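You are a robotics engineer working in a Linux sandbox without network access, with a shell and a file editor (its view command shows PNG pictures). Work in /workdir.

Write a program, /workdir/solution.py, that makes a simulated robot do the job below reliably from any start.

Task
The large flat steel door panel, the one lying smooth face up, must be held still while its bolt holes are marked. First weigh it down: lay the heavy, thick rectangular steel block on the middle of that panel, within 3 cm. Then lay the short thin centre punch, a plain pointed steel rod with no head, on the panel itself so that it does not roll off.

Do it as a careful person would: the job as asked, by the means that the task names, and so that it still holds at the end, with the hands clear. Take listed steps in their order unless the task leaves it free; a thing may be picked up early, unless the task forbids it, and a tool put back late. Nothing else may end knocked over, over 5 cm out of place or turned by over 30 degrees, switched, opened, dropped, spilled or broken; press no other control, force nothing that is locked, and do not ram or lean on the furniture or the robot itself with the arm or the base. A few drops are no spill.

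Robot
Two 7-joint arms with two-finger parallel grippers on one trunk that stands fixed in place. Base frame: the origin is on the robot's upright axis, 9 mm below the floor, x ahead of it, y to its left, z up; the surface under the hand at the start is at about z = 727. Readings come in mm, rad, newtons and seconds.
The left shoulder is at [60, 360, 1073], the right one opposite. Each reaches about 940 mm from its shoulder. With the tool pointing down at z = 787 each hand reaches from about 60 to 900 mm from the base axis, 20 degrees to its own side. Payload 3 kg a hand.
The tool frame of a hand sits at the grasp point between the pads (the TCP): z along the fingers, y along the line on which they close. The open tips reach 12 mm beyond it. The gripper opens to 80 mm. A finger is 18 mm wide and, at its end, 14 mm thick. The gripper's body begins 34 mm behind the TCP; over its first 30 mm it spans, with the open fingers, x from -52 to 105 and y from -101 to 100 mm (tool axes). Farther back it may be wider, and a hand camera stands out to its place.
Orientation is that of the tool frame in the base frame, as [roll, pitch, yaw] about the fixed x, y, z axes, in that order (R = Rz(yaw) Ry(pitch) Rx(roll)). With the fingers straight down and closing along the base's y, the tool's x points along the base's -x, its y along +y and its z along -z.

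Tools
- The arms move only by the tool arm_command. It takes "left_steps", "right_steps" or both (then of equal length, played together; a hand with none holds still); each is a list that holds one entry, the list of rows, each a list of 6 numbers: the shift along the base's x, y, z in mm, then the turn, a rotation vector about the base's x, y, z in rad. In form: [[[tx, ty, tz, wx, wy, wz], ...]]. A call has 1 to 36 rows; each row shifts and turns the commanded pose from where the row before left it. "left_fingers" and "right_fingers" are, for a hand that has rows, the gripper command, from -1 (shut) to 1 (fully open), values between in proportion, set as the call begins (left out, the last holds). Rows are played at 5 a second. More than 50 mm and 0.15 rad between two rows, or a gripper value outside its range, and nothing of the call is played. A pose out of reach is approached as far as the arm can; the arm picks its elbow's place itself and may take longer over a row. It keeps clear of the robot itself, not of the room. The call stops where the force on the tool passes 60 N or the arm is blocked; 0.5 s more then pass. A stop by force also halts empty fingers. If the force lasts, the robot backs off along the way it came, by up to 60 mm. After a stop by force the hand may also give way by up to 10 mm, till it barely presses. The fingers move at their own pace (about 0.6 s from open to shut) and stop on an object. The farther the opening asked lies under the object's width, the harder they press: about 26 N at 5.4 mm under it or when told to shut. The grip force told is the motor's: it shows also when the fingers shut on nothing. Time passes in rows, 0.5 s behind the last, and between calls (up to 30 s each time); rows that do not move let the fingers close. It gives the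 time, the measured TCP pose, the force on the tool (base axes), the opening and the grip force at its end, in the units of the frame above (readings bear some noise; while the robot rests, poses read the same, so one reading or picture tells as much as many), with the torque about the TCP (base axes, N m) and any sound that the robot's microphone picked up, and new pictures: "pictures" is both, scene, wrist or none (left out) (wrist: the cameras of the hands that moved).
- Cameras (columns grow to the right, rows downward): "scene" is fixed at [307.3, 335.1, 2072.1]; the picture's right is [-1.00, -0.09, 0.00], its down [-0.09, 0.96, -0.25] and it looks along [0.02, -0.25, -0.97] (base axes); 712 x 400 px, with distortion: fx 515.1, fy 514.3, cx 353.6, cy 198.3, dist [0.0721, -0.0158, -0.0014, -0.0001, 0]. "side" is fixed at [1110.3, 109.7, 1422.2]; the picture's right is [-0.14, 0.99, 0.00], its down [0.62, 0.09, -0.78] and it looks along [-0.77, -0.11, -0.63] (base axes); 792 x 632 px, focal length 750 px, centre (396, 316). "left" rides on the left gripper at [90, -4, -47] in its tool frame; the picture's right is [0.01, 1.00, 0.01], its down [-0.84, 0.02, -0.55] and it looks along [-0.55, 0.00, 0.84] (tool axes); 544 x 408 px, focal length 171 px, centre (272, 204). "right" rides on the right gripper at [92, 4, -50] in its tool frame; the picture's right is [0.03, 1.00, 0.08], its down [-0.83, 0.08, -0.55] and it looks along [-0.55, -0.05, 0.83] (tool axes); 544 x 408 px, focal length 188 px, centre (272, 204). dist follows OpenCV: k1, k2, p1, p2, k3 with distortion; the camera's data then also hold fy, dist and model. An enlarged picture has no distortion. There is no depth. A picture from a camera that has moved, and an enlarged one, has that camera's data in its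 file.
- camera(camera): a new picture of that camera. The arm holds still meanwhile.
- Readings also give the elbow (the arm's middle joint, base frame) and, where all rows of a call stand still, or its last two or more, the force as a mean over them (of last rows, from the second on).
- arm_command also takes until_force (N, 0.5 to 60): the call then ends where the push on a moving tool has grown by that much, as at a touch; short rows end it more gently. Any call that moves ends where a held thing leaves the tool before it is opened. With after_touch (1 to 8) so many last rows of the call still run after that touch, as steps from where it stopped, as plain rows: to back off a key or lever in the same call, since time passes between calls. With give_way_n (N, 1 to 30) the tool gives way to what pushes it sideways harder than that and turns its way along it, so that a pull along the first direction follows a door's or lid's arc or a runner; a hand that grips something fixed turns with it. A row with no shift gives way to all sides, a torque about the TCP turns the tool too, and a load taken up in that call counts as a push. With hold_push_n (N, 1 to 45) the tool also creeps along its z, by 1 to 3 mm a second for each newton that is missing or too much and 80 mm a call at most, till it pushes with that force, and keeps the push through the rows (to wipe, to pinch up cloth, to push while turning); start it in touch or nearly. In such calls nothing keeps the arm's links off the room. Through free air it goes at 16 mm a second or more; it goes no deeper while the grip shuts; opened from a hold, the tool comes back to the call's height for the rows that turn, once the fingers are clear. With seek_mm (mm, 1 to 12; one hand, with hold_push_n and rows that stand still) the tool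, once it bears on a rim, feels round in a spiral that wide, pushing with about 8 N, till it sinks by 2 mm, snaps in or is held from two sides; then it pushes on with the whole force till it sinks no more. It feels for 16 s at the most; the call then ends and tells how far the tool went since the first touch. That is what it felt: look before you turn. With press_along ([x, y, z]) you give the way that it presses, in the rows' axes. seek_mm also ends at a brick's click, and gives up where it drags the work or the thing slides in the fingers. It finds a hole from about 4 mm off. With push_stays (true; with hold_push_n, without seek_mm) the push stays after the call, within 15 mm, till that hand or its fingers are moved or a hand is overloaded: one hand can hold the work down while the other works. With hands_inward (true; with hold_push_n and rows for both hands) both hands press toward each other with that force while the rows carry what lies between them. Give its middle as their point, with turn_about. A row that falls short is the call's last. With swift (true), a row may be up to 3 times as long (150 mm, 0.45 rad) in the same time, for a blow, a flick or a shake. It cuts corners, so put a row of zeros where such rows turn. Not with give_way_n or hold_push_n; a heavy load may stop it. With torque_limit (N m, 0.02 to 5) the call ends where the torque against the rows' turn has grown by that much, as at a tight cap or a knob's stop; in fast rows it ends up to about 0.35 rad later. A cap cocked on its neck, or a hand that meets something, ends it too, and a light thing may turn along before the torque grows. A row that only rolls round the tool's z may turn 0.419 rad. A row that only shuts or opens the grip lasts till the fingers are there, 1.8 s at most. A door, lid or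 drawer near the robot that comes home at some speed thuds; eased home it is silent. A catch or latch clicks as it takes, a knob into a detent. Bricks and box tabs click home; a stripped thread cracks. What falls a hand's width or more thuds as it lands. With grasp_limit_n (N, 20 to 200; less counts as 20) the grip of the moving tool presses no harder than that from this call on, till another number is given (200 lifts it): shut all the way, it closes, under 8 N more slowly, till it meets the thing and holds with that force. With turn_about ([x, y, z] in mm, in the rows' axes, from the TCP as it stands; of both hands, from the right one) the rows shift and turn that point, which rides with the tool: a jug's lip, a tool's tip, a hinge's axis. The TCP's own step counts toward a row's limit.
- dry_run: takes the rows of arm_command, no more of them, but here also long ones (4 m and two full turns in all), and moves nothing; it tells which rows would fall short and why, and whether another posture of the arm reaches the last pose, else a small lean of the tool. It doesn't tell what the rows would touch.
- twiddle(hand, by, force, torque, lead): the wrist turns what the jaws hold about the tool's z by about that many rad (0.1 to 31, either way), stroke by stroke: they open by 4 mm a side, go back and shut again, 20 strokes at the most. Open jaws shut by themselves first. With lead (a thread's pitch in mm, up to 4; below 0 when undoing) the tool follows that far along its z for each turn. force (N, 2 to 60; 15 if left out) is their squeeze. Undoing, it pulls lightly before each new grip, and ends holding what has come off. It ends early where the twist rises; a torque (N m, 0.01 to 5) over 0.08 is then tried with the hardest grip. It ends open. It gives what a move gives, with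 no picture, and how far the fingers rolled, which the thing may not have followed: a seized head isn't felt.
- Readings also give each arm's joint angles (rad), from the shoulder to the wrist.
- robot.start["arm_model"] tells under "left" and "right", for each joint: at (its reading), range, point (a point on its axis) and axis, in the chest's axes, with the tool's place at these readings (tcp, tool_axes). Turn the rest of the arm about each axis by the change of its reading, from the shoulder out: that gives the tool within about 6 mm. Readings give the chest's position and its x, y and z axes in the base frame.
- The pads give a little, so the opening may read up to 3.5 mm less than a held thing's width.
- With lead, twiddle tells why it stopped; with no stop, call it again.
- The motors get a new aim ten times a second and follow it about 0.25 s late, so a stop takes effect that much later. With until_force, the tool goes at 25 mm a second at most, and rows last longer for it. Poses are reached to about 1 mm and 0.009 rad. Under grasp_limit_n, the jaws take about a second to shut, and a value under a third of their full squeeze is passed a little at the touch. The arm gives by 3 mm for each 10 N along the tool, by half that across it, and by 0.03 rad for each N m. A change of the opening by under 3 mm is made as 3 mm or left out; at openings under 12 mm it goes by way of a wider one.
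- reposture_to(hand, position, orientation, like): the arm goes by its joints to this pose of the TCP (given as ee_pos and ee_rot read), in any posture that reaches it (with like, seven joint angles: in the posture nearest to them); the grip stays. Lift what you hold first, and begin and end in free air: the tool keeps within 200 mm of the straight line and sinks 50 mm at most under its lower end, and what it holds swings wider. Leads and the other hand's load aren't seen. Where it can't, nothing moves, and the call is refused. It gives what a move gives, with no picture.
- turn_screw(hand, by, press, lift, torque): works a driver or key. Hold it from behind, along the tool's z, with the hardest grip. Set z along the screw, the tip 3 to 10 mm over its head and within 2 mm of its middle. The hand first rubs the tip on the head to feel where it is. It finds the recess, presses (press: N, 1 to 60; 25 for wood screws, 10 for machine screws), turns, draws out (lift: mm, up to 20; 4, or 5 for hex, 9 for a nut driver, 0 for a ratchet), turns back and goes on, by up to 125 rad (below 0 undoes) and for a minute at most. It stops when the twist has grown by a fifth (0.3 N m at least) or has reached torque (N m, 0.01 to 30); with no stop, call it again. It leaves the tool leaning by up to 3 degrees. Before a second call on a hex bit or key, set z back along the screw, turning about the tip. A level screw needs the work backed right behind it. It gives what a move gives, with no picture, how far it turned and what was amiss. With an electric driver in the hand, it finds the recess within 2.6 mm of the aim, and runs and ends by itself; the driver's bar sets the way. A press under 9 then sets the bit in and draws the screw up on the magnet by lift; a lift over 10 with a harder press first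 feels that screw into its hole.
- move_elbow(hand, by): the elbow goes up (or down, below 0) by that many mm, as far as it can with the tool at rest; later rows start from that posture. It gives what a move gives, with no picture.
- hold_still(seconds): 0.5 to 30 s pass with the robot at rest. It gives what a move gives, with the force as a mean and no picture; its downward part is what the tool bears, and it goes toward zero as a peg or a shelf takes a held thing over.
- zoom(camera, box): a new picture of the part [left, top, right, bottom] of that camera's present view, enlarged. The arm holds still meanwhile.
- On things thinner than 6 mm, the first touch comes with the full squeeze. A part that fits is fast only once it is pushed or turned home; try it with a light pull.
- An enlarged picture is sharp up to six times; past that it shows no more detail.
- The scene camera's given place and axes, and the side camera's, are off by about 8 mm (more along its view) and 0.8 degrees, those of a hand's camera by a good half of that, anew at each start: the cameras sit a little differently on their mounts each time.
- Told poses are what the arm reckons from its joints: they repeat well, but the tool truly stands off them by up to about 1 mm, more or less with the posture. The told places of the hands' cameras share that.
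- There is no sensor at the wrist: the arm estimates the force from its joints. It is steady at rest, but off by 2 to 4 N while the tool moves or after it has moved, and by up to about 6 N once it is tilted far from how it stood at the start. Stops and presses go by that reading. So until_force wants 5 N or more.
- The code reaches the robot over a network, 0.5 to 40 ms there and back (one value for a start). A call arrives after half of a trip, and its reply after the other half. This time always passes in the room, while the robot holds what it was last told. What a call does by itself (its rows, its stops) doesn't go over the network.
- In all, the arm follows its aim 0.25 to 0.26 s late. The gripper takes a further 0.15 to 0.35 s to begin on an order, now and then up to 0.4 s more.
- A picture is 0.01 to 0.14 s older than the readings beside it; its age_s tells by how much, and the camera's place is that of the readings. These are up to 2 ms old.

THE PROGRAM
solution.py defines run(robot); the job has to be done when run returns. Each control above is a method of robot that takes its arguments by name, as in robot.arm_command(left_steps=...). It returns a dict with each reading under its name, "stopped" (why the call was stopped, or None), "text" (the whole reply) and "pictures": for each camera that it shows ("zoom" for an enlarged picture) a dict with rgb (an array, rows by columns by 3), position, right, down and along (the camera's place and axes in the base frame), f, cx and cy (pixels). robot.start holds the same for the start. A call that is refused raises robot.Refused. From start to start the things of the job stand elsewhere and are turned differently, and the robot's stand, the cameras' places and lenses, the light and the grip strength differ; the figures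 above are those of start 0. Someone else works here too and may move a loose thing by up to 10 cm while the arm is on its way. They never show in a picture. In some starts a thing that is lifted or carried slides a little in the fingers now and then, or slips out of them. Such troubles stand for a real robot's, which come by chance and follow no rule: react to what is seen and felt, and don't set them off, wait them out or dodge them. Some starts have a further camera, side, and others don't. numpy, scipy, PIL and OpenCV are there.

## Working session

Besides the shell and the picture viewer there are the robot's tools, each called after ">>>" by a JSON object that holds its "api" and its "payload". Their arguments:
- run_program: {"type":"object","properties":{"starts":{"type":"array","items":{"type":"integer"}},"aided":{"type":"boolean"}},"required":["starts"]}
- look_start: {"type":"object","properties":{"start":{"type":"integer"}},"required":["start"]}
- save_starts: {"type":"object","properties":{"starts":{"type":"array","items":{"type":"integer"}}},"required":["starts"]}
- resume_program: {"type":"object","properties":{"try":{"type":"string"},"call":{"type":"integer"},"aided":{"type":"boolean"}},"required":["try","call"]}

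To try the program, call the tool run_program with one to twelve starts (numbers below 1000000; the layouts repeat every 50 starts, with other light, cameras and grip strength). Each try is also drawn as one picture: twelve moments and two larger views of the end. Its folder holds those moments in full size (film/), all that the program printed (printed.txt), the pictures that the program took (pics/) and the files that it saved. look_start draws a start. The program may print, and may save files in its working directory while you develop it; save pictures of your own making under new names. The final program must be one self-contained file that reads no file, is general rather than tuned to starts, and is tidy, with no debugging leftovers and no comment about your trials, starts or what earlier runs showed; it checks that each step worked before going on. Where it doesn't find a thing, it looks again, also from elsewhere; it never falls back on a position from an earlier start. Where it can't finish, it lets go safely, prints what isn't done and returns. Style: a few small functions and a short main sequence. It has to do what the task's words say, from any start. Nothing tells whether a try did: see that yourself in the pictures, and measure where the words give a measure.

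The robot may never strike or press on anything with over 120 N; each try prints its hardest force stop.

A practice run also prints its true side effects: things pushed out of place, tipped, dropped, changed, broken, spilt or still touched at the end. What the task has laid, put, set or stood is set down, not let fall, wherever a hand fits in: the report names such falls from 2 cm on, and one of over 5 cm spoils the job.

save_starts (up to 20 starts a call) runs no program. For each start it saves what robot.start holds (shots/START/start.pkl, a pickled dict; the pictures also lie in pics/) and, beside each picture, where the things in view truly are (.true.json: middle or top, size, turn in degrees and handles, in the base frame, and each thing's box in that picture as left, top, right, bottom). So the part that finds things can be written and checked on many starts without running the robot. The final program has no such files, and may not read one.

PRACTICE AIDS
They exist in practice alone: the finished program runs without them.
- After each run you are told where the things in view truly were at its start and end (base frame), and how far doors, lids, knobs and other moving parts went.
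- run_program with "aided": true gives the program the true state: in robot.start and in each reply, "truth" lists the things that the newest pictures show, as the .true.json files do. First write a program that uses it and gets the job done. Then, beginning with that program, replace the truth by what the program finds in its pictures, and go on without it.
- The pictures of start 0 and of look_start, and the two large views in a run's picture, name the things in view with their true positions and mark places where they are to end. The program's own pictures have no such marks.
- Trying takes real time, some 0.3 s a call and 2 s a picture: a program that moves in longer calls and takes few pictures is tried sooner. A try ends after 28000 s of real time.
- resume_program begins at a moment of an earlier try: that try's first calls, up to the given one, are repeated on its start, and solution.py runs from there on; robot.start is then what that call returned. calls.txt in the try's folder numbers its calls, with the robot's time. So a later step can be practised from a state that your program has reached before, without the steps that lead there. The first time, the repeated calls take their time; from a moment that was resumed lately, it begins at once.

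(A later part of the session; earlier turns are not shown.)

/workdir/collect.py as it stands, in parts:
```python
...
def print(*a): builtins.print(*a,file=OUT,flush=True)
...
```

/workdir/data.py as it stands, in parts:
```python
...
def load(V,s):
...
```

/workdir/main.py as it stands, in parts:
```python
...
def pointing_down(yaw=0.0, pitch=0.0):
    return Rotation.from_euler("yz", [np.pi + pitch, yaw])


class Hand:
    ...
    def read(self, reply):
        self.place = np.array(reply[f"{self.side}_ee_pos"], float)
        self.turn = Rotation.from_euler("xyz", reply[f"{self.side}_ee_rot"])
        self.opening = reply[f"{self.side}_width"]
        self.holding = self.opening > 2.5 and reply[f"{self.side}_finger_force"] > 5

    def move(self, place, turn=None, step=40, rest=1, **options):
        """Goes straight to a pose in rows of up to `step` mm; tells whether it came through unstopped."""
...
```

```bash
cd /workdir && cat dbg.py && cat runs/006_start6/out.txt | cut -c1-260 && ls runs
```

```text
# ---- development recorder ----
import pickle as _pk
_OUT = open("out.txt", "w")
_LOG = []
_N = ('steel backing bar', 'steel cabinet door panel', 'centre punch')
def _p(*a): _OUT.write(" ".join(map(str, a)) + "\n"); _OUT.flush()
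def _t(t): return "(%.1f %.1f yaw %.0f L%.0f W%.0f f%.0f h%.0f)" % (t.x, t.y, (np.degrees(t.yaw) + 90) % 180 - 90, t.length, t.width, t.foot, t.height)
class _Rec:
    def __init__(s, r): s.r = r; s.start = r.start; s.Refused = r.Refused
    def __getattr__(s, n):
        def f(**k):
            d = getattr(s.r, n)(**k)
            _LOG.append((n, k, {a: b for a, b in d.items()}))
            if n == "arm_command":
                h = "left" if "left_steps" in k else "right"
                _p("#%d" % len(_LOG), h[0], "t", d["t"], "d", np.round(np.sum(k[h + "_steps"][0], 0)[:3]), {a: round(b, 2) for a, b in k.items() if "steps" not in a}, "at", d[h + "_ee_pos"], "F", d[h + "_contact_force"], "T", d[h + "_wrist_torque"], "w", d[h + "_width"], d[h + "_finger_force"], "STOP " + str(d["stopped"])[:110] if d["stopped"] else "")
            elif d.get("truth"):
                _p("#%d" % len(_LOG), "   TRUTH", [(t["name"][-5:], t["centre"], t["yaw"], t["tilt"]) for t in d["truth"] if t["name"] in _N])
            return d
        return f
_depth = [0]
def _wrap(name):
    g = globals()[name]
    def f(*a, **k):
        _depth[0] += 1
        try: r = g(*a, **k)
        finally: _depth[0] -= 1
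        if not _depth[0]:
            _p("      ", name, len(a[0]), *["%.2f %s" % (s, _t(t)) for s, t in (sorted(r, reverse=True)[:2] if isinstance(r, list) else [r])])
        return r
    globals()[name] = f
for _n in ("find_boxes", "find_rods", "fit_box", "fit_rod"): _wrap(_n)
_run = run
def run(robot):
    try: _run(_Rec(robot))
    finally: _pk.dump((robot.start, _LOG), open("log.pkl", "wb"))
#1    TRUTH [('g bar', [347.0, 411.0, 753.0], 15.0, 0), ('panel', [507.0, -29.0, 756.0], -83.0, 0), ('punch', [520.0, -334.0, 745.0], 16.0, 90)]
#2 r t 1.4 d [-111.   -6.   39.] {} at [449.8, -200.7, 1046.5] F [-0.3, 0.7, 1.7] T [-0.07, -0.04, 0.04] w 79.9 0.0 
#3    TRUTH [('g bar', [347.0, 411.0, 753.0], 15.0, 0), ('panel', [507.0, -29.0, 756.0], -83.0, 0), ('punch', [520.0, -334.0, 745.0], 16.0, 90)]
#4 r t 3.9 d [ 110. -220.  -80.] {} at [559.9, -419.7, 966.5] F [0.0, 0.4, 0.4] T [-0.2, -0.12, 0.09] w 79.9 0.0 
#5    TRUTH [('g bar', [347.0, 411.0, 753.0], 15.0, 0), ('panel', [507.0, -29.0, 756.0], -83.0, 0), ('punch', [520.0, -334.0, 745.0], 16.0, 90)]
#6 r t 8.1 d [-40.  90.   0.] {} at [518.8, -329.5, 966.8] F [-0.7, -1.3, -1.3] T [0.05, -0.26, 0.14] w 79.9 0.1 
#7    TRUTH [('g bar', [347.0, 411.0, 753.0], 15.0, 0), ('panel', [507.0, -29.0, 756.0], -83.0, 0), ('punch', [520.0, -334.0, 745.0], 16.0, 90)]
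#8 r t 10.6 d [   0. -150.   50.] {} at [518.5, -479.9, 1017.2] F [-1.8, -1.5, 1.3] T [0.05, -0.2, 0.03] w 79.9 0.0 
#9    TRUTH [('g bar', [347.0, 411.0, 753.0], 15.0, 0), ('panel', [507.0, -29.0, 756.0], -83.0, 0), ('punch', [520.0, -334.0, 745.0], 16.0, 90)]
#10    TRUTH [('g bar', [347.0, 411.0, 753.0], 15.0, 0), ('panel', [507.0, -29.0, 756.0], -83.0, 0), ('punch', [520.0, -334.0, 745.0], 16.0, 90)]
#11 l t 11.9 d [-49. -44.  61.] {} at [449.8, 200.1, 1046.8] F [0.3, -0.2, -0.6] T [-0.07, 0.08, -0.07] w 79.9 0.0 
#12    TRUTH [('g bar', [347.0, 411.0, 753.0], 15.0, 0), ('panel', [507.0, -29.0, 756.0], -83.0, 0), ('punch', [520.0, -334.0, 745.0], 16.0, 90)]
#13 l t 14.5 d [110. 220. -80.] {} at [560.1, 420.3, 965.9] F [-0.1, -0.5, -0.8] T [0.06, 0.14, -0.08] w 79.9 0.0 
#14    TRUTH [('g bar', [347.0, 411.0, 753.0], 15.0, 0), ('panel', [507.0, -29.0, 756.0], -83.0, 0), ('punch', [520.0, -334.0, 745.0], 16.0, 90)]
#15 l t 18.6 d [-40. -90.   0.] {} at [519.1, 329.5, 966.5] F [-0.6, 0.2, 0.5] T [-0.1, 0.02, -0.27] w 79.9 0.1 
#16    TRUTH [('g bar', [347.0, 411.0, 753.0], 15.0, 0), ('panel', [507.0, -29.0, 756.0], -83.0, 0), ('punch', [520.0, -334.0, 745.0], 16.0, 90)]
#17 l t 21.2 d [  0. 150.  50.] {} at [518.9, 480.1, 1017.1] F [1.2, -1.0, -1.3] T [0.04, 0.16, -0.02] w 79.9 0.1 
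#18    TRUTH [('g bar', [347.0, 411.0, 753.0], 15.0, 0), ('panel', [507.0, -29.0, 756.0], -83.0, 0), ('punch', [520.0, -334.0, 745.0], 16.0, 90)]
       find_boxes 10 0.17 (506.8 -27.6 yaw -83 L475 W299 f741 h32) -0.09 (475.9 -31.8 yaw -83 L476 W363 f741 h30)
#19 r t 32.8 d [-63. 512.  56.] {'right_fingers': 1} at [454.7, 32.4, 1072.8] F [-0.2, -2.1, -0.3] T [0.04, -0.18, 0.08] w 79.9 0.1 
#20    TRUTH [('g bar', [347.0, 411.0, 753.0], 15.0, 0), ('panel', [507.0, -29.0, 756.0], -83.0, 0), ('punch', [520.0, -334.0, 745.0], 16.0, 90)]
#21 r t 34.0 d [-20. -60. -20.] {'right_fingers': 1} at [435.1, -27.8, 1052.5] F [0.5, 1.3, 0.2] T [-0.26, 0.07, 0.13] w 79.9 0.1 
#22    TRUTH [('g bar', [347.0, 411.0, 753.0], 15.0, 0), ('panel', [507.0, -29.0, 756.0], -83.0, 0), ('punch', [520.0, -334.0, 745.0], 16.0, 90)]
       find_boxes 2 0.23 (505.8 -28.0 yaw -83 L469 W296 f741 h34) -0.03 (475.5 -31.7 yaw -83 L472 W360 f741 h32)
       find_boxes 10 0.27 (347.9 410.4 yaw 15 L127 W52 f741 h25) -0.19 (630.3 399.4 yaw 13 L112 W61 f741 h28)
       find_boxes 10 -0.23 (483.7 -858.1 yaw 15 L159 W45 f775 h27) -0.26 (564.9 491.8 yaw -77 L153 W55 f775 h28)
#23 r t 44.6 d [  13. -492.  -56.] {} at [447.8, -520.9, 997.2] F [1.4, -0.3, -2.2] T [-0.08, -0.03, 0.12] w 79.9 0.0 
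#24 l t 46.5 d [-137. -122.  -86.] {'left_fingers': 1} at [381.1, 357.7, 931.8] F [-0.3, 1.6, -1.5] T [-0.26, -0.04, -0.03] w 79.9 0.1 
#25    TRUTH [('g bar', [347.0, 411.0, 753.0], 15.0, 0), ('panel', [507.0, -29.0, 756.0], -83.0, 0), ('punch', [520.0, -334.0, 745.0], 16.0, 90)]
#26 l t 48.2 d [-35.  53. -20.] {'left_fingers': 1} at [347.0, 410.4, 910.9] F [-0.4, -1.0, -0.7] T [0.02, -0.08, -0.2] w 79.9 0.0 
#27    TRUTH [('g bar', [347.0, 411.0, 753.0], 15.0, 0), ('panel', [507.0, -29.0, 756.0], -83.0, 0), ('punch', [520.0, -334.0, 745.0], 16.0, 90)]
       find_boxes 2 0.13 (348.3 410.5 yaw 15 L128 W51 f741 h24) -0.18 (330.4 459.2 yaw 15 L112 W52 f741 h26)
       find_boxes 2 -0.06 (341.0 400.1 yaw 16 L110 W44 f775 h22) -0.15 (365.1 406.4 yaw 16 L160 W44 f775 h25)
#28 l t 50.2 d [0. 0. 0.] {} at [346.9, 410.5, 910.7] F [-0.3, -0.7, -0.7] T [0.0, -0.09, -0.2] w 79.9 0.0 
#29 l t 51.7 d [   0.    0. -116.] {'left_fingers': 0.73} at [347.6, 410.5, 810.8] F [0.9, 0.7, -1.1] T [-0.21, 0.01, -0.07] w 69.1 0.0 
#30 l t 53.0 d [  0.   0. -55.] {'until_force': 9} at [347.5, 410.3, 803.2] F [0.4, 0.3, -0.3] T [-0.09, -0.02, -0.02] w 69.1 0.0 
#31 l t 53.9 d [  0.   0. 108.] {} at [347.1, 410.5, 805.7] F [-0.5, -0.4, -0.6] T [0.1, -0.07, 0.03] w 69.1 0.0 
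#32 l t 54.7 d [  0.   0. 105.] {} at [347.1, 411.0, 806.6] F [-0.9, -0.9, -0.5] T [0.14, -0.18, -0.04] w 69.1 0.0 
#33 l t 57.9 d [103. 109. 190.] {} at [449.3, 520.2, 997.4] F [-0.6, -0.6, -0.3] T [-0.14, -0.04, -0.14] w 69.1 0.0 
#34 r t 61.5 d [  6. 552.  78.] {'right_fingers': 1} at [453.3, 31.2, 1074.9] F [-0.7, 1.3, 0.5] T [-0.26, -0.21, 0.14] w 79.9 0.0 
#35    TRUTH [('g bar', [347.0, 411.0, 753.0], 15.0, 0), ('panel', [507.0, -29.0, 756.0], -83.0, 0), ('punch', [520.0, -334.0, 745.0], 16.0, 90)]
#36 r t 62.6 d [-20. -60. -20.] {'right_fingers': 1} at [434.1, -29.2, 1055.5] F [-1.1, -1.6, -1.9] T [0.12, -0.31, 0.1] w 79.9 0.1 
#37    TRUTH [('g bar', [347.0, 411.0, 753.0], 15.0, 0), ('panel', [507.0, -29.0, 756.0], -83.0, 0), ('punch', [520.0, -334.0, 745.0], 16.0, 90)]
       find_boxes 2 0.22 (506.4 -28.5 yaw -83 L472 W298 f741 h32) -0.03 (476.1 -32.1 yaw -83 L475 W362 f741 h29)
#38 r t 67.0 d [  14. -492.  -58.] {} at [447.8, -520.2, 996.9] F [1.5, 1.1, 1.8] T [-0.26, -0.02, 0.02] w 79.9 0.0 
#39 l t 68.7 d [ -67. -162.  -66.] {'left_fingers': 1} at [383.0, 358.0, 931.7] F [0.1, -1.3, -0.4] T [0.12, 0.1, -0.11] w 79.9 0.0 
#40    TRUTH [('g bar', [347.0, 411.0, 753.0], 15.0, 0), ('panel', [507.0, -29.0, 756.0], -83.0, 0), ('punch', [520.0, -334.0, 745.0], 16.0, 90)]
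#41 l t 69.8 d [-35.  53. -20.] {'left_fingers': 1} at [348.3, 410.2, 911.6] F [0.6, 0.1, -0.7] T [-0.06, 0.04, -0.1] w 79.9 0.1 
#42    TRUTH [('g bar', [347.0, 411.0, 753.0], 15.0, 0), ('panel', [507.0, -29.0, 756.0], -83.0, 0), ('punch', [520.0, -334.0, 745.0], 16.0, 90)]
       find_boxes 2 0.13 (348.9 411.1 yaw 15 L129 W53 f741 h22) -0.23 (339.9 427.7 yaw 37 L127 W53 f741 h25)
       find_boxes 2 -0.24 (529.4 290.9 yaw 88 L126 W51 f773 h23) -0.24 (330.0 401.9 yaw 15 L129 W52 f773 h25)
#43 l t 71.6 d [1. 1. 0.] {} at [349.4, 411.2, 911.5] F [0.4, 0.4, -0.6] T [-0.11, 0.04, -0.08] w 79.9 0.1 
#44 l t 73.2 d [   0.    0. -118.] {'left_fingers': 0.76} at [349.0, 411.2, 809.6] F [0.1, 0.1, -1.1] T [0.01, -0.04, -0.07] w 70.1 0.1 
#45 l t 77.2 d [  0.   0. -53.] {'until_force': 9} at [348.6, 411.0, 756.5] F [-0.8, 0.0, 0.7] T [-0.13, -0.06, -0.14] w 70.1 0.1 
#46    TRUTH [('g bar', [347.0, 411.0, 753.0], 15.0, 0), ('panel', [507.0, -29.0, 756.0], -83.0, 0), ('punch', [520.0, -334.0, 745.0], 16.0, 90)]
       fit_box 1 -0.16 (351.6 413.0 yaw 14 L130 W53 f741 h23)
#47 l t 79.2 d [0. 0. 0.] {'left_fingers': -1.0} at [348.5, 411.0, 756.0] F [0.1, 0.2, 0.0] T [-0.33, -0.01, 0.04] w 52.3 22.4 
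#48 l t 81.1 d [ 0.  0. 45.] {} at [348.3, 410.7, 805.3] F [0.5, 0.2, -15.6] T [-0.18, 0.2, -0.04] w 52.3 22.4 
#49 l t 86.6 d [ 157. -440.    0.] {} at [507.0, -27.7, 800.9] F [-0.9, 0.5, -15.4] T [-0.05, -0.15, -0.07] w 52.3 21.7 
#50 l t 90.8 d [  0.   0. -21.] {'until_force': 20} at [507.7, -28.1, 786.1] F [0.2, 1.6, -14.2] T [-0.29, -0.13, -0.18] w 52.3 21.5 STOP stopped in row 16 (left hand): the force on the tool changed by as much as was asked; the commanded pose now l
#51 l t 92.8 d [0. 0. 0.] {'left_fingers': 0.71} at [508.0, -28.5, 786.0] F [0.0, 0.7, 0.2] T [-0.07, 0.01, -0.18] w 68.2 0.1 
#52 l t 94.7 d [  0.   0. 125.] {} at [507.6, -28.8, 911.0] F [0.8, -0.6, -1.3] T [-0.07, 0.13, -0.11] w 68.2 0.1 
#53 l t 98.2 d [-58. 548.  86.] {} at [450.3, 519.1, 996.1] F [0.5, -1.8, -0.3] T [0.14, 0.11, -0.13] w 68.2 0.0 
#54 r t 101.9 d [  6. 552.  76.] {'right_fingers': 1} at [454.8, 32.0, 1073.7] F [-0.5, -0.1, -0.2] T [-0.07, -0.25, 0.1] w 79.9 0.0 
#55    TRUTH [('g bar', [506.0, -29.0, 784.0], 7.0, 0), ('panel', [507.0, -29.0, 756.0], -83.0, 0), ('punch', [520.0, -334.0, 745.0], 16.0, 90)]
#56 r t 103.0 d [-20. -60. -20.] {'right_fingers': 1} at [434.5, -28.3, 1053.9] F [-0.5, 0.7, 0.4] T [-0.12, -0.16, 0.05] w 79.9 0.1 
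#57    TRUTH [('g bar', [506.0, -29.0, 784.0], 7.0, 0), ('panel', [507.0, -29.0, 756.0], -83.0, 0), ('punch', [520.0, -334.0, 745.0], 16.0, 90)]
       find_boxes 2 0.15 (504.9 -28.2 yaw -83 L469 W295 f741 h34) -0.06 (504.1 -17.6 yaw -83 L490 W296 f741 h34)
#58 r t 105.5 d [ 83.  63. -90.] {'right_fingers': 1} at [518.8, 33.8, 963.7] F [-0.8, -2.3, 1.0] T [0.04, -0.17, 0.1] w 79.9 0.0 
#59    TRUTH [('g bar', [506.0, -29.0, 784.0], 7.0, 0), ('panel', [507.0, -29.0, 756.0], -83.0, 0), ('punch', [520.0, -334.0, 745.0], 16.0, 90)]
#60 r t 106.7 d [-13. -62. -20.] {'right_fingers': 1} at [505.5, -28.3, 943.5] F [0.0, 0.7, 1.9] T [-0.22, -0.07, 0.09] w 79.9 0.0 
#61    TRUTH [('g bar', [506.0, -29.0, 784.0], 7.0, 0), ('panel', [507.0, -29.0, 756.0], -83.0, 0), ('punch', [520.0, -334.0, 745.0], 16.0, 90)]
       find_boxes 2 -0.10 (527.4 -34.8 yaw 7 L126 W53 f741 h25) -0.18 (590.4 48.5 yaw 3 L127 W52 f741 h25)
       find_boxes 2 0.31 (505.3 -28.3 yaw 7 L126 W50 f775 h22) -0.15 (540.5 15.0 yaw -89 L127 W51 f775 h23)
       find_rods 10 0.38 (519.0 -331.7 yaw -74 L75 W10 f741 h9) -0.93 (434.2 -510.9 yaw -65 L100 W10 f741 h9)
       find_rods 10 -0.26 (683.6 815.1 yaw 14 L64 W6 f775 h9) -1.60 (357.6 372.5 yaw 15 L122 W13 f775 h9)
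#62 r t 113.3 d [ -51. -301.  -12.] {'right_fingers': 1} at [454.0, -328.4, 931.1] F [0.2, 0.2, -0.2] T [-0.09, -0.01, -0.01] w 79.9 0.0 
#63    TRUTH [('g bar', [506.0, -29.0, 784.0], 7.0, 0), ('panel', [507.0, -29.0, 756.0], -83.0, 0), ('punch', [520.0, -334.0, 745.0], 16.0, 90)]
#64 r t 114.4 d [ 63.  -3. -20.] {'right_fingers': 1} at [517.2, -331.6, 910.9] F [0.8, 0.9, 1.4] T [-0.36, -0.05, 0.14] w 79.9 0.0 
#65    TRUTH [('g bar', [506.0, -29.0, 784.0], 7.0, 0), ('panel', [507.0, -29.0, 756.0], -83.0, 0), ('punch', [520.0, -334.0, 745.0], 16.0, 90)]
       find_rods 2 0.40 (518.4 -331.7 yaw -74 L75 W10 f741 h9) -0.35 (451.1 -281.7 yaw 7 L75 W8 f741 h9)
       find_rods 2 -0.20 (630.7 -418.8 yaw 46 L96 W13 f775 h9) -0.39 (609.2 -286.4 yaw 5 L72 W12 f775 h9)
#66 r t 115.5 d [-1. -0.  0.] {} at [517.0, -331.4, 911.1] F [0.9, 1.0, 1.3] T [-0.34, -0.04, 0.15] w 79.9 0.1 
#67 r t 116.8 d [   0.    0. -116.] {'right_fingers': -0.16} at [516.7, -331.7, 795.7] F [0.1, -1.6, 2.5] T [0.15, -0.02, 0.12] w 33.4 0.1 
#68 r t 122.4 d [  0.   0. -48.] {'until_force': 7} at [516.9, -331.9, 752.5] F [1.4, 2.6, 2.5] T [-0.29, -0.08, 0.1] w 33.4 0.3 STOP stopped in row 25 (right hand): the force on the tool changed by as much as was asked; the commanded pose now 
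#69    TRUTH [('g bar', [506.0, -29.0, 784.0], 7.0, 0), ('panel', [507.0, -29.0, 756.0], -83.0, 0), ('punch', [604.0, -368.0, 745.0], 14.0, 90)]
       fit_rod 1 -1.00 (518.4 -331.7 yaw -74 L75 W10 f741 h9)
#70 r t 124.3 d [0. 0. 0.] {'right_fingers': -1.0} at [517.0, -331.9, 752.5] F [1.4, 2.6, 2.6] T [-0.3, -0.08, 0.1] w 0.0 14.8 
#71 r t 126.4 d [  0.   0. 159.] {} at [516.0, -331.8, 911.5] F [-0.2, -0.4, 3.0] T [-0.12, -0.18, 0.06] w 0.0 16.1 
#72 r t 127.5 d [-62.   3.  20.] {'right_fingers': 1} at [455.1, -328.3, 931.3] F [-0.9, 0.9, 0.1] T [-0.17, -0.14, 0.03] w 79.9 0.0 
#73    TRUTH [('g bar', [506.0, -29.0, 784.0], 7.0, 0), ('panel', [507.0, -29.0, 756.0], -83.0, 0), ('punch', [604.0, -368.0, 745.0], 14.0, 90)]
#74 r t 128.7 d [ 63.  -3. -20.] {'right_fingers': 1} at [517.9, -331.8, 911.2] F [-0.4, 0.1, -0.8] T [-0.16, -0.17, 0.04] w 79.9 0.1 
#75    TRUTH [('g bar', [506.0, -29.0, 784.0], 7.0, 0), ('panel', [507.0, -29.0, 756.0], -83.0, 0), ('punch', [604.0, -368.0, 745.0], 14.0, 90)]
       find_rods 2 0.38 (602.0 -365.8 yaw -75 L75 W11 f741 h9) -0.34 (451.2 -281.8 yaw 7 L75 W8 f741 h9)
       find_rods 2 -0.10 (589.6 -375.3 yaw -73 L66 W13 f775 h9) -0.55 (450.9 -304.1 yaw 4 L88 W11 f775 h9)
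#76 r t 130.1 d [ 84. -34.   0.] {} at [601.8, -366.2, 910.8] F [1.0, -0.5, 2.0] T [-0.12, 0.0, 0.09] w 79.9 0.1 
#77 r t 131.5 d [   0.    0. -116.] {'right_fingers': -0.13} at [601.5, -365.9, 795.6] F [0.7, -1.5, 1.5] T [0.01, -0.05, 0.09] w 34.6 0.0 
#78 r t 137.1 d [  0.   0. -48.] {'until_force': 7} at [602.3, -365.7, 752.6] F [-0.3, -2.4, 1.1] T [0.14, -0.12, 0.09] w 34.6 0.2 STOP stopped in row 25 (right hand): the force on the tool changed by as much as was asked; the commanded pose now 
#79    TRUTH [('g bar', [506.0, -29.0, 784.0], 7.0, 0), ('panel', [507.0, -29.0, 756.0], -83.0, 0), ('punch', [604.0, -368.0, 745.0], 14.0, 90)]
       fit_rod 1 -0.41 (607.9 -381.3 yaw -75 L50 W12 f741 h9)
#80 r t 139.0 d [0. 0. 0.] {'right_fingers': -1.0} at [601.6, -365.5, 752.6] F [0.0, -1.9, 1.1] T [0.04, -0.08, 0.03] w 7.0 22.7 
#81 r t 140.7 d [ 0.  0. 47.] {} at [601.6, -365.6, 799.4] F [-0.3, -0.8, -0.2] T [-0.13, -0.11, -0.01] w 7.0 22.1 
#82 r t 143.8 d [-83. 221.   0.] {} at [518.0, -145.0, 799.6] F [0.7, -0.6, 0.4] T [-0.02, -0.07, 0.18] w 7.0 21.8 
#83 r t 147.4 d [  0.   0. -21.] {'until_force': 6} at [518.2, -145.2, 783.0] F [0.7, -0.7, -0.2] T [-0.07, 0.04, 0.14] w 7.0 21.7 STOP stopped in row 15 (right hand): the force on the tool changed by as much as was asked; the commanded pose now 
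#84 r t 149.3 d [0. 0. 0.] {'right_fingers': -0.43} at [518.2, -145.2, 783.0] F [0.6, -0.5, -0.7] T [-0.02, 0.05, 0.15] w 22.8 0.0 
#85 r t 151.3 d [  0.   0. 128.] {} at [517.7, -144.6, 911.6] F [-0.4, -0.2, 2.0] T [-0.03, -0.14, 0.02] w 22.8 0.1 
#86 r t 152.6 d [-62.  13.  54.] {'right_fingers': 1} at [456.4, -132.2, 965.5] F [1.5, -0.7, 1.1] T [0.0, -0.08, -0.02] w 79.9 0.2 
#87    TRUTH [('g bar', [506.0, -29.0, 784.0], 7.0, 0), ('panel', [507.0, -29.0, 756.0], -83.0, 0), ('punch', [519.0, -148.0, 775.0], 7.0, 90)]
#88 r t 153.7 d [ 62. -13. -20.] {'right_fingers': 1} at [518.0, -144.9, 945.4] F [0.3, 2.0, 0.3] T [-0.35, -0.14, 0.04] w 79.9 0.0 
#89    TRUTH [('g bar', [506.0, -29.0, 784.0], 7.0, 0), ('panel', [507.0, -29.0, 756.0], -83.0, 0), ('punch', [519.0, -148.0, 775.0], 7.0, 90)]
       find_rods 2 0.15 (518.7 -132.7 yaw -82 L84 W12 f741 h9) -0.71 (712.6 -262.4 yaw -74 L108 W4 f741 h9)
       find_rods 2 0.40 (517.1 -147.2 yaw -83 L74 W11 f775 h9) -0.93 (686.1 -256.3 yaw -76 L100 W7 f775 h9)
#90 r t 155.0 d [-63.  10.  20.] {'right_fingers': 1} at [454.5, -134.8, 965.4] F [-0.3, -0.8, 1.2] T [-0.02, -0.13, 0.08] w 79.9 0.0 
#91    TRUTH [('g bar', [506.0, -29.0, 784.0], 7.0, 0), ('panel', [507.0, -29.0, 756.0], -83.0, 0), ('punch', [519.0, -148.0, 775.0], 7.0, 90)]
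#92 r t 156.1 d [ 62. -12. -20.] {'right_fingers': 1} at [516.8, -147.2, 945.8] F [-0.6, -0.9, 1.0] T [-0.03, -0.14, 0.05] w 79.9 0.1 
#93    TRUTH [('g bar', [506.0, -29.0, 784.0], 7.0, 0), ('panel', [507.0, -29.0, 756.0], -83.0, 0), ('punch', [519.0, -148.0, 775.0], 7.0, 90)]
       find_rods 2 0.17 (518.3 -131.8 yaw -82 L84 W12 f741 h9) -0.43 (625.9 -260.7 yaw 7 L75 W11 f741 h9)
       find_rods 2 0.38 (516.7 -147.1 yaw -83 L74 W10 f775 h9) -0.92 (685.8 -258.2 yaw -75 L98 W8 f775 h9)
#94 r t 159.8 d [-62. 179. 130.] {'right_fingers': 1} at [454.7, 32.3, 1075.8] F [0.9, -0.8, -1.3] T [0.0, -0.11, 0.07] w 79.9 0.1 
#95    TRUTH [('g bar', [506.0, -29.0, 784.0], 7.0, 0), ('panel', [507.0, -29.0, 756.0], -83.0, 0), ('punch', [519.0, -148.0, 775.0], 7.0, 90)]
#96 r t 161.1 d [-20. -60. -20.] {'right_fingers': 1} at [434.7, -28.0, 1055.4] F [-1.0, -0.3, 0.8] T [-0.05, -0.18, 0.04] w 79.9 0.1 
#97    TRUTH [('g bar', [506.0, -29.0, 784.0], 7.0, 0), ('panel', [507.0, -29.0, 756.0], -83.0, 0), ('punch', [519.0, -148.0, 775.0], 7.0, 90)]
       find_boxes 2 0.14 (505.3 -27.4 yaw -83 L469 W295 f741 h34) -0.11 (475.8 -31.7 yaw -83 L474 W361 f741 h31)
#98 r t 163.7 d [ 83.  62. -90.] {'right_fingers': 1} at [517.9, 33.7, 966.0] F [0.1, -0.9, 1.0] T [-0.08, -0.1, 0.08] w 79.9 0.0 
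#99    TRUTH [('g bar', [506.0, -29.0, 784.0], 7.0, 0), ('panel', [507.0, -29.0, 756.0], -83.0, 0), ('punch', [519.0, -148.0, 775.0], 7.0, 90)]
#100 r t 164.8 d [-13. -62. -20.] {'right_fingers': 1} at [505.1, -28.5, 946.1] F [1.6, 0.1, 0.6] T [-0.15, 0.21, 0.03] w 79.9 0.1 
#101    TRUTH [('g bar', [506.0, -29.0, 784.0], 7.0, 0), ('panel', [507.0, -29.0, 756.0], -83.0, 0), ('punch', [519.0, -148.0, 775.0], 7.0, 90)]
       find_boxes 2 -0.11 (531.9 -28.8 yaw 7 L126 W50 f741 h25) -0.14 (460.7 -174.9 yaw 18 L129 W53 f741 h24)
       find_boxes 2 0.32 (505.1 -28.3 yaw 7 L126 W50 f775 h24) -0.16 (497.8 -13.7 yaw 27 L129 W52 f775 h25)
#102 r t 169.1 d [ -55. -492.   51.] {} at [449.3, -519.2, 998.2] F [-0.1, -1.5, 0.4] T [0.02, -0.18, 0.02] w 79.9 0.1 
003_start0
004_start1
004_start13
004_start15
004_start2
004_start23
004_start25
004_start28
004_start3
004_start30
004_start33
004_start7
004_start9
005_start7
006_start28
006_start4
006_start5
006_start6
```

```bash
cd /workdir && python3 -c "
import pickle
st,log=pickle.load(open('runs/006_start6/log.pkl','rb'))
for i in (28,29,30,31,32,33,44,45,50):
    print('#',i, log[i-1][2]['text'][:1500]); print()
print(st['arm_model'])
print([k for k in log[28][2]])
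"
```

```text
# 28 t: 50.2
left_ee_pos: [346.9, 410.5, 910.7]
left_ee_rot: [-3.14, -0.002, -2.88]
left_contact_force: [-0.3, -0.7, -0.7]
left_wrist_torque: [0.0, -0.09, -0.2]
left_width: 79.9
left_finger_force: 0.0
left_joint angles: [0.23, -0.553, -0.541, 3.032, -0.463, 0.649, 0.396]
left_elbow: [-34.1, 426.1, 1378.7]
right_ee_pos: [448.0, -520.1, 996.9]
right_ee_rot: [-3.14, 0.001, 3.138]
right_contact_force: [1.5, -0.1, 0.0]
right_wrist_torque: [-0.07, 0.0, 0.0]
right_width: 79.9
right_finger_force: 0.1
right_joint angles: [-0.091, -0.297, -0.302, 2.585, -0.119, 0.841, -0.298]
right_elbow: [41.1, -382.9, 1398.0]
left joints allow a turn about the tool's z of: [4.189, -1.745]
chest position: [0.1, -0.2, 1072.9]
chest axes: [[1.0, 0.0, 0.0], [0.0, 1.0, 0.0], [0.0, 0.0, 1.0]]

# 29 t: 51.7
left_ee_pos: [347.6, 410.5, 810.8]
left_ee_rot: [-3.14, 0.0, -2.88]
left_contact_force: [0.9, 0.7, -1.1]
left_wrist_torque: [-0.21, 0.01, -0.07]
left_width: 69.1
left_finger_force: 0.0
left_joint angles: [1.127, -0.042, -1.405, 3.032, -0.321, 0.124, 0.302]
left_elbow: [134.1, 394.0, 1389.1]
left hand out of reach, approached as far as the arm can: row 3 (row 3: joint 4 at its end (1 is at the shoulder); short by 16.0 mm and 0.0 rad)
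right_ee_pos: [448.0, -520.6, 996.8]
right_ee_rot: [-3.14, 0.001, 3.138]
right_contact_force: [2.5, -0.2, -0.5]
right_wrist_torque: [-0.05, 0.13, 0.06]
right_width: 79.9
right_finger_force: 0.0
right_joint angles: [-0.091, -0.297, -0.304, 2.585, -0.119, 0.841, -0.298]
right_elbow: [41.1, -382.9, 1398.0]
left joints allow a turn about the tool's z of: [0.873, -1.745]
chest position: [0.2, -0.4, 1072.9]
chest axes: [[1.0, -0.0001, 0.0], [0.0001, 1.0, 0.0001], [0.0, -0.0001, 1.0]]

# 30 t: 53.0
left_ee_pos: [347.5, 410.3, 803.2]
left_ee_rot: [-3.14, 0.0, -2.882]
left_contact_force: [0.4, 0.3, -0.3]
left_wrist_torque: [-0.09, -0.02, -0.02]
left_width: 69.1
left_finger_force: 0.0
left_joint angles: [2.018, -0.052, -2.318, 3.021, -0.405, 0.093, 0.363]
left_elbow: [145.9, 399.1, 1386.0]
left hand out of reach, approached as far as the arm can: row 3 (row 3: the arm would meet the robot's body; short by 4.0 mm and 0.0 rad)
right_ee_pos: [448.0, -520.2, 996.9]
right_ee_rot: [-3.14, 0.001, 3.138]
right_contact_force: [2.6, 0.4, -1.1]
right_wrist_torque: [-0.08, 0.16, 0.08]
right_width: 79.9
right_finger_force: 0.1
right_joint angles: [-0.091, -0.297, -0.302, 2.585, -0.119, 0.841, -0.298]
right_elbow: [41.1, -382.9, 1398.0]
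left joints allow a turn about the tool's z of: [0.0, -1.92]
chest position: [0.1, -0.2, 1072.9]
chest axes: [[1.0, 0.0, 0.0], [0.0, 1.0, 0.0], [0.0, 0.0, 1.0]]

# 31 t: 53.9
left_ee_pos: [347.1, 410.5, 805.7]
left_ee_rot: [-3.142, 0.0, -2.88]
left_contact_force: [-0.5, -0.4, -0.6]
left_wrist_torque: [0.1, -0.07, 0.03]
left_width: 69.1
left_finger_force: 0.0
left_joint angles: [1.937, -0.028, -2.189, 3.033, -0.237, 0.096, 0.246]
left_elbow: [143.1, 389.1, 1387.9]
left hand out of reach, approached as far as the arm can: row 1 (row 1: joint 4 at its end (1 is at the shoulder); short by 19.0 mm and 0.0 rad)
right_ee_pos: [448.0, -520.5, 996.8]
right_ee_rot: [-3.14, 0.001, 3.138]
right_contact_force: [2.1, 0.0, -0.7]
right_wrist_torque: [-0.05, 0.08, 0.05]
right_width: 79.9
right_finger_force: 0.1
right_joint angles: [-0.091, -0.297, -0.302, 2.585, -0.119, 0.841, -0.298]
right_elbow: [41.1, -382.9, 1398.0]
left joints allow a turn about the tool's z of: [0.524, -1.745]
chest position: [0.1, -0.4, 1072.9]
chest axes: [[1.0, 0.0, 0.0], [0.0, 1.0, 0.0002], [0.0, -0.0002, 1.0]]

# 32 t: 54.7
left_ee_pos: [347.1, 411.0, 806.6]
left_ee_rot: [-3.142, 0.0, -2.88]
left_contact_force: [-0.9, -0.9, -0.5]
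left_wrist_torque: [0.14, -0.18, -0.04]
left_width: 69.1
left_finger_force: 0.0
left_joint angles: [1.81, -0.026, -2.058, 3.033, -0.225, 0.099, 0.237]
left_elbow: [142.2, 387.9, 1387.9]
left hand out of reach, approached as far as the arm can: row 1 (row 1: joint 4 at its end (1 is at the shoulder); short by 20.0 mm and 0.0 rad)
right_ee_pos: [448.0, -520.4, 996.9]
right_ee_rot: [-3.14, 0.001, 3.138]
right_contact_force: [2.1, 0.4, -0.5]
right_wrist_torque: [-0.09, 0.08, 0.08]
right_width: 79.9
right_finger_force: 0.1
right_joint angles: [-0.091, -0.297, -0.304, 2.585, -0.119, 0.841, -0.298]
right_elbow: [41.1, -382.9, 1398.0]
left joints allow a turn about the tool's z of: [0.175, -1.745]
chest position: [0.1, -0.2, 1072.9]
chest axes: [[1.0, 0.0, 0.0], [0.0, 1.0, 0.0], [0.0, 0.0, 1.0]]

# 33 t: 57.9
left_ee_pos: [449.3, 520.2, 997.4]
left_ee_rot: [3.141, 0.0, -3.136]
left_contact_force: [-0.6, -0.6, -0.3]
left_wrist_torque: [-0.14, -0.04, -0.14]
left_width: 69.1
left_finger_force: 0.0
left_joint angles: [0.763, -0.635, -1.126, 2.539, -0.677, 1.025, 0.127]
left_elbow: [-2.9, 523.9, 1348.0]
right_ee_pos: [447.9, -520.3, 996.9]
right_ee_rot: [-3.14, 0.001, 3.138]
right_contact_force: [0.1, -0.8, 0.0]
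right_wrist_torque: [-0.03, -0.07, 0.1]
right_width: 79.9
right_finger_force: 0.1
right_joint angles: [-0.091, -0.297, -0.302, 2.585, -0.119, 0.841, -0.298]
right_elbow: [41.1, -382.9, 1398.0]
left joints allow a turn about the tool's z of: [4.189, -2.269]
chest position: [-0.0, -0.2, 1072.9]
chest axes: [[1.0, 0.0, 0.0001], [0.0, 1.0, 0.0], [-0.0001, 0.0, 1.0]]

# 44 t: 73.2
left_ee_pos: [349.0, 411.2, 809.6]
left_ee_rot: [3.142, -0.002, -2.873]
left_contact_force: [0.1, 0.1, -1.1]
left_wrist_torque: [0.01, -0.04, -0.07]
left_width: 70.1
left_finger_force: 0.1
left_joint angles: [1.316, -0.035, -1.587, 3.026, -0.302, 0.12, 0.298]
left_elbow: [137.0, 392.8, 1388.9]
left hand out of reach, approached as far as the arm can: row 3 (row 3: joint 4 at its end (1 is at the shoulder); short by 16.0 mm and 0.0 rad)
right_ee_pos: [447.6, -520.2, 997.1]
right_ee_rot: [-3.14, 0.001, 3.138]
right_contact_force: [-1.5, 1.6, 1.1]
right_wrist_torque: [-0.24, -0.27, -0.04]
right_width: 79.9
right_finger_force: 0.1
right_joint angles: [-0.068, -0.3, -0.325, 2.587, -0.127, 0.843, -0.291]
right_elbow: [40.0, -385.0, 1398.0]
left joints allow a turn about the tool's z of: [0.524, -1.92]
chest position: [0.1, -0.2, 1072.9]
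chest axes: [[1.0, 0.0, 0.0], [0.0, 1.0, 0.0], [0.0, 0.0, 1.0]]

# 45 t: 77.2
left_ee_pos: [348.6, 411.0, 756.5]
left_ee_rot: [3.142, -0.002, -2.873]
left_contact_force: [-0.8, 0.0, 0.7]
left_wrist_torque: [-0.13, -0.06, -0.14]
left_width: 70.1
left_finger_force: 0.1
left_joint angles: [0.354, 0.33, -0.213, 2.81, 1.421, 0.07, -0.998]
left_elbow: [233.8, 313.8, 1346.1]
right_ee_pos: [447.8, -519.9, 997.0]
right_ee_rot: [-3.14, 0.001, 3.138]
right_contact_force: [0.2, 0.5, -0.3]
right_wrist_torque: [-0.05, -0.13, 0.06]
right_width: 79.9
right_finger_force: 0.1
right_joint angles: [-0.068, -0.298, -0.325, 2.587, -0.127, 0.843, -0.29]
right_elbow: [40.0, -385.0, 1398.0]
left joints allow a turn about the tool's z of: [4.712, -3.142]
chest position: [0.1, -0.2, 1072.9]
chest axes: [[1.0, 0.0, 0.0], [0.0, 1.0, 0.0], [0.0, 0.0, 1.0]]

# 50 t: 90.8
left_ee_pos: [507.7, -28.1, 786.1]
left_ee_rot: [-3.141, -0.002, -3.014]
left_contact_force: [0.2, 1.6, -14.2]
left_wrist_torque: [-0.29, -0.13, -0.18]
left_width: 52.3
left_finger_force: 21.5
left_joint angles: [1.203, 0.67, -0.473, 2.012, 0.541, 0.585, 0.482]
left_elbow: [186.9, 137.1, 1275.0]
right_ee_pos: [448.4, -520.0, 996.9]
right_ee_rot: [-3.14, 0.001, 3.138]
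right_contact_force: [0.9, -0.7, -0.1]
right_wrist_torque: [-0.06, -0.02, 0.09]
right_width: 79.9
right_finger_force: 0.0
right_joint angles: [-0.068, -0.298, -0.325, 2.585, -0.127, 0.841, -0.291]
right_elbow: [40.0, -385.0, 1398.0]
left joints allow a turn about the tool's z of: [5.061, -1.92]
chest position: [0.3, -0.2, 1072.9]
chest axes: [[1.0, 0.0, -0.0002], [0.0, 1.0, 0.0], [0.0002, 0.0, 1.0]]
stopped in row 16 (left hand): the force on the tool changed by as much as was asked; the commanded pose now lies on the row's line, as far along as the tool got

{'left': {'at': [0.16616, -0.16214, 0.09233, 2.4932, 0.02042, 0.81001, 0.2433], 'range': [[-2.86234, 2.86234], [-1.72788, 1.72788], [-2.86234, 2.86234], [0.10472, 3.03687], [-2.86234, 2.86234], [-0.57596, 3.12414], [-3.64774, 2.07694]], 'point': [[60.0, 360.0, 0.0], [60.0, 360.0, 0.0], [9.7, 368.4, 311.9], [88.4, 347.5, 325.1], [413.1, 265.2, 120.1], [413.1, 265.2, 120.1], [498.6, 244.0, 13.1]], 'axis': [[0.0, 0.0, -1.0], [0.1654, 0.9862, 0.0], [0.1591, -0.0267, -0.9869], [0.2545, 0.967, 0.0149], [-0.703, 0.1744, 0.6895], [0.2409, 0.9706, 0.0001], [0.0, -0.0001, 1.0]], 'slides': [False, False, False, False, False, False, False], 'tcp': [498.6, 244.0, -86.9], 'tool_axes': [[-1.0, 0.0, 0.0], [0.0, 1.0, 0.0001], [0.0, 0.0001, -1.0]]}, 'right': {'at': [0.23597, 0.01449, 0.0843, 2.22477, -0.0014, 0.90321, 0.32132], 'range': [[-2.86234, 2.86234], [-1.72788, 1.72788], [-2.86234, 2.86234], [0.10472, 3.03687], [-2.86234, 2.86234], [-0.57596, 3.12414], [-3.64774, 2.07694]], 'point': [[60.0, -360.0, 0.0], [60.0, -360.0, 0.0], [64.4, -358.9, 316.0], [142.7, -333.0, 314.8], [477.3, -221.8, 141.5], [477.3, -221.8, 141.5], [560.7, -194.1, 34.5]], 'axis': [[0.0, 0.0, 1.0], [-0.2337, 0.9723, 0.0], [0.0141, 0.0034, 0.9999], [-0.3147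, 0.9492, 0.0012], [0.7447, 0.2477, -0.6197], [-0.3155, 0.9489, 0.0002], [-0.0009, -0.0001, -1.0]], 'slides': [False, False, False, False, False, False, False], 'tcp': [560.6, -194.1, -65.5], 'tool_axes': [[-1.0, 0.0002, 0.0009], [0.0002, 1.0, -0.0001], [-0.0009, -0.0001, -1.0]]}}
['stopped', 'text', 't', 'left_ee_pos', 'left_ee_rot', 'left_contact_force', 'left_wrist_torque', 'left_width', 'left_finger_force', 'left_joint angles', 'left_elbow', 'left hand out of reach, approached as far as the arm can', 'right_ee_pos', 'right_ee_rot', 'right_contact_force', 'right_wrist_torque', 'right_width', 'right_finger_force', 'right_joint angles', 'right_elbow', "left joints allow a turn about the tool's z of", 'chest position', 'chest axes', 'truth', 'pictures']
```

```bash
cd /workdir && cp solution.py solution_prev.py && cat > probe_tail.py <<'EOF'


def run(robot):
    out = open("out.txt", "w")
    def p(*a): out.write(" ".join(map(str, a)) + "\n"); out.flush()
    h = Hand(robot, "left")
    def short(r):
        return [l for l in r["text"].split("\n") if not l.startswith(("right", "chest", "t:", "left_ee_rot", "left_contact", "left_wrist", "left_width", "left_finger"))]
    for x in (335, 290, 240):
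        for by in (0, -60, -130):
            h.move(np.array([450, 520, 1000.]), pointing_down())
            robot.move_elbow(hand="left", by=200)
            h.move(np.array([420, 400, 1000.]), pointing_down())
            if by:
                r = robot.move_elbow(hand="left", by=by); p("elbow", short(r))
            way = np.array([x, 360, 910]) - h.aim
            rows = [[*(way / 5), 0, 0, 0]] * 5 + [[0, 0, -16, 0, 0, 0]] * 10 + [[0, 0, 16, 0, 0, 0]] * 3 + [[(510 - x) / 15, -390 / 15, 0, 0, 0, 0]] * 15
            r = robot.dry_run(left_steps=[rows]); p("DRY", x, by, r)
            r = robot.arm_command(left_steps=[rows[:7]]); p("   real", short(r)); h.read(r); h.aim = h.place
EOF
cat main.py probe_tail.py > solution.py; python3 - <<'EOF'
import json,glob
for s in (0,1,2,6,7,13):
    f=sorted(glob.glob(f'/workdir/shots/{s}/**/*scene*.true.json',recursive=True))
    d=json.load(open(f[0]))
    d=d if isinstance(d,list) else d.get('things',d)
    print(s,[(t['name'],t.get('centre') or t.get('top'),t.get('size')) for t in d if 'bench' in t['name'] or 'table' in t['name'] or 'backing' in t['name']])
EOF
```

```text
0 [('steel backing bar', [420.0, 335.0, 739.0], [124.0, 51.0, 25.0])]
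1 [('steel backing bar', [413.0, 349.0, 740.0], [125.0, 51.0, 25.0])]
2 [('steel backing bar', [430.0, 363.0, 746.0], [128.0, 52.0, 25.0])]
6 [('steel backing bar', [347.0, 411.0, 753.0], [128.0, 52.0, 25.0])]
7 [('steel backing bar', [590.0, 535.0, 846.0], [144.0, 59.0, 29.0])]
13 [('steel backing bar', [453.0, 582.0, 842.0], [143.0, 58.0, 28.0])]
```

>>> {"api": "run_program", "payload": {"starts": [6], "aided": true}}

```text
start 6: the program ran to its end; ended at 78 s after 51 calls; force stops 0; side effects: none; picture: runs/007_start6/film.png
truly, at the start (base frame, mm): steel backing bar middle [347.0, 411.0, 753.0], turned 15.0 degrees; steel cabinet door panel middle [507.0, -29.0, 756.0], turned -83.0 degrees; centre punch middle [520.0, -334.0, 745.0], turned 16.0 degrees; old punched disc middle [475.0, 259.0, 741.0], turned 177.0 degrees; punched disc middle [480.0, 268.0, 741.0], turned -23.0 degrees; punched disc middle [513.0, 312.0, 741.0], turned -12.0 degrees; punched disc middle [442.0, 300.0, 741.0], turned -5.0 degrees; punched disc middle [482.0, 328.0, 741.0], turned 139.0 degrees; punched disc middle [515.0, 333.0, 741.0], turned -59.0 degrees; old punched disc middle [505.0, 340.0, 741.0], turned -44.0 degrees; old punched disc middle [445.0, 332.0, 741.0], turned -113.0 degrees; old punched disc middle [492.0, 366.0, 741.0], turned -37.0 degrees; old punched disc middle [480.0, 386.0, 741.0], turned -45.0 degrees; rivet middle [739.0, -318.0, 743.0], turned -77.0 degrees; ball-pein hammer middle [717.0, -369.0, 752.0], turned 46.0 degrees; hole punch middle [760.0, -56.0, 749.0], turned 39.0 degrees
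truly, at the end (base frame, mm): steel backing bar middle [347.0, 411.0, 753.0], turned 15.0 degrees; steel cabinet door panel middle [507.0, -29.0, 756.0], turned -83.0 degrees; centre punch middle [520.0, -334.0, 745.0], turned 16.0 degrees; old punched disc middle [445.0, 332.0, 741.0], turned -113.0 degrees; punched disc middle [442.0, 300.0, 741.0], turned -5.0 degrees; old punched disc middle [480.0, 386.0, 741.0], turned -45.0 degrees; punched disc middle [482.0, 328.0, 741.0], turned 139.0 degrees; old punched disc middle [492.0, 366.0, 741.0], turned -37.0 degrees; old punched disc middle [505.0, 340.0, 741.0], turned -44.0 degrees; old punched disc middle [475.0, 259.0, 741.0], turned 177.0 degrees; punched disc middle [480.0, 268.0, 741.0], turned -23.0 degrees; punched disc middle [515.0, 333.0, 741.0], turned -59.0 degrees; punched disc middle [513.0, 312.0, 741.0], turned -12.0 degrees; rivet middle [739.0, -318.0, 743.0], turned -77.0 degrees; ball-pein hammer middle [717.0, -369.0, 752.0], turned 46.0 degrees; hole punch middle [760.0, -56.0, 749.0], turned 39.0 degrees
truly, parts that move: left drawer slides from 0 (shut) to 313 (open) mm: 0 at the start, 0 to 0 on the way, 0 at the end
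```

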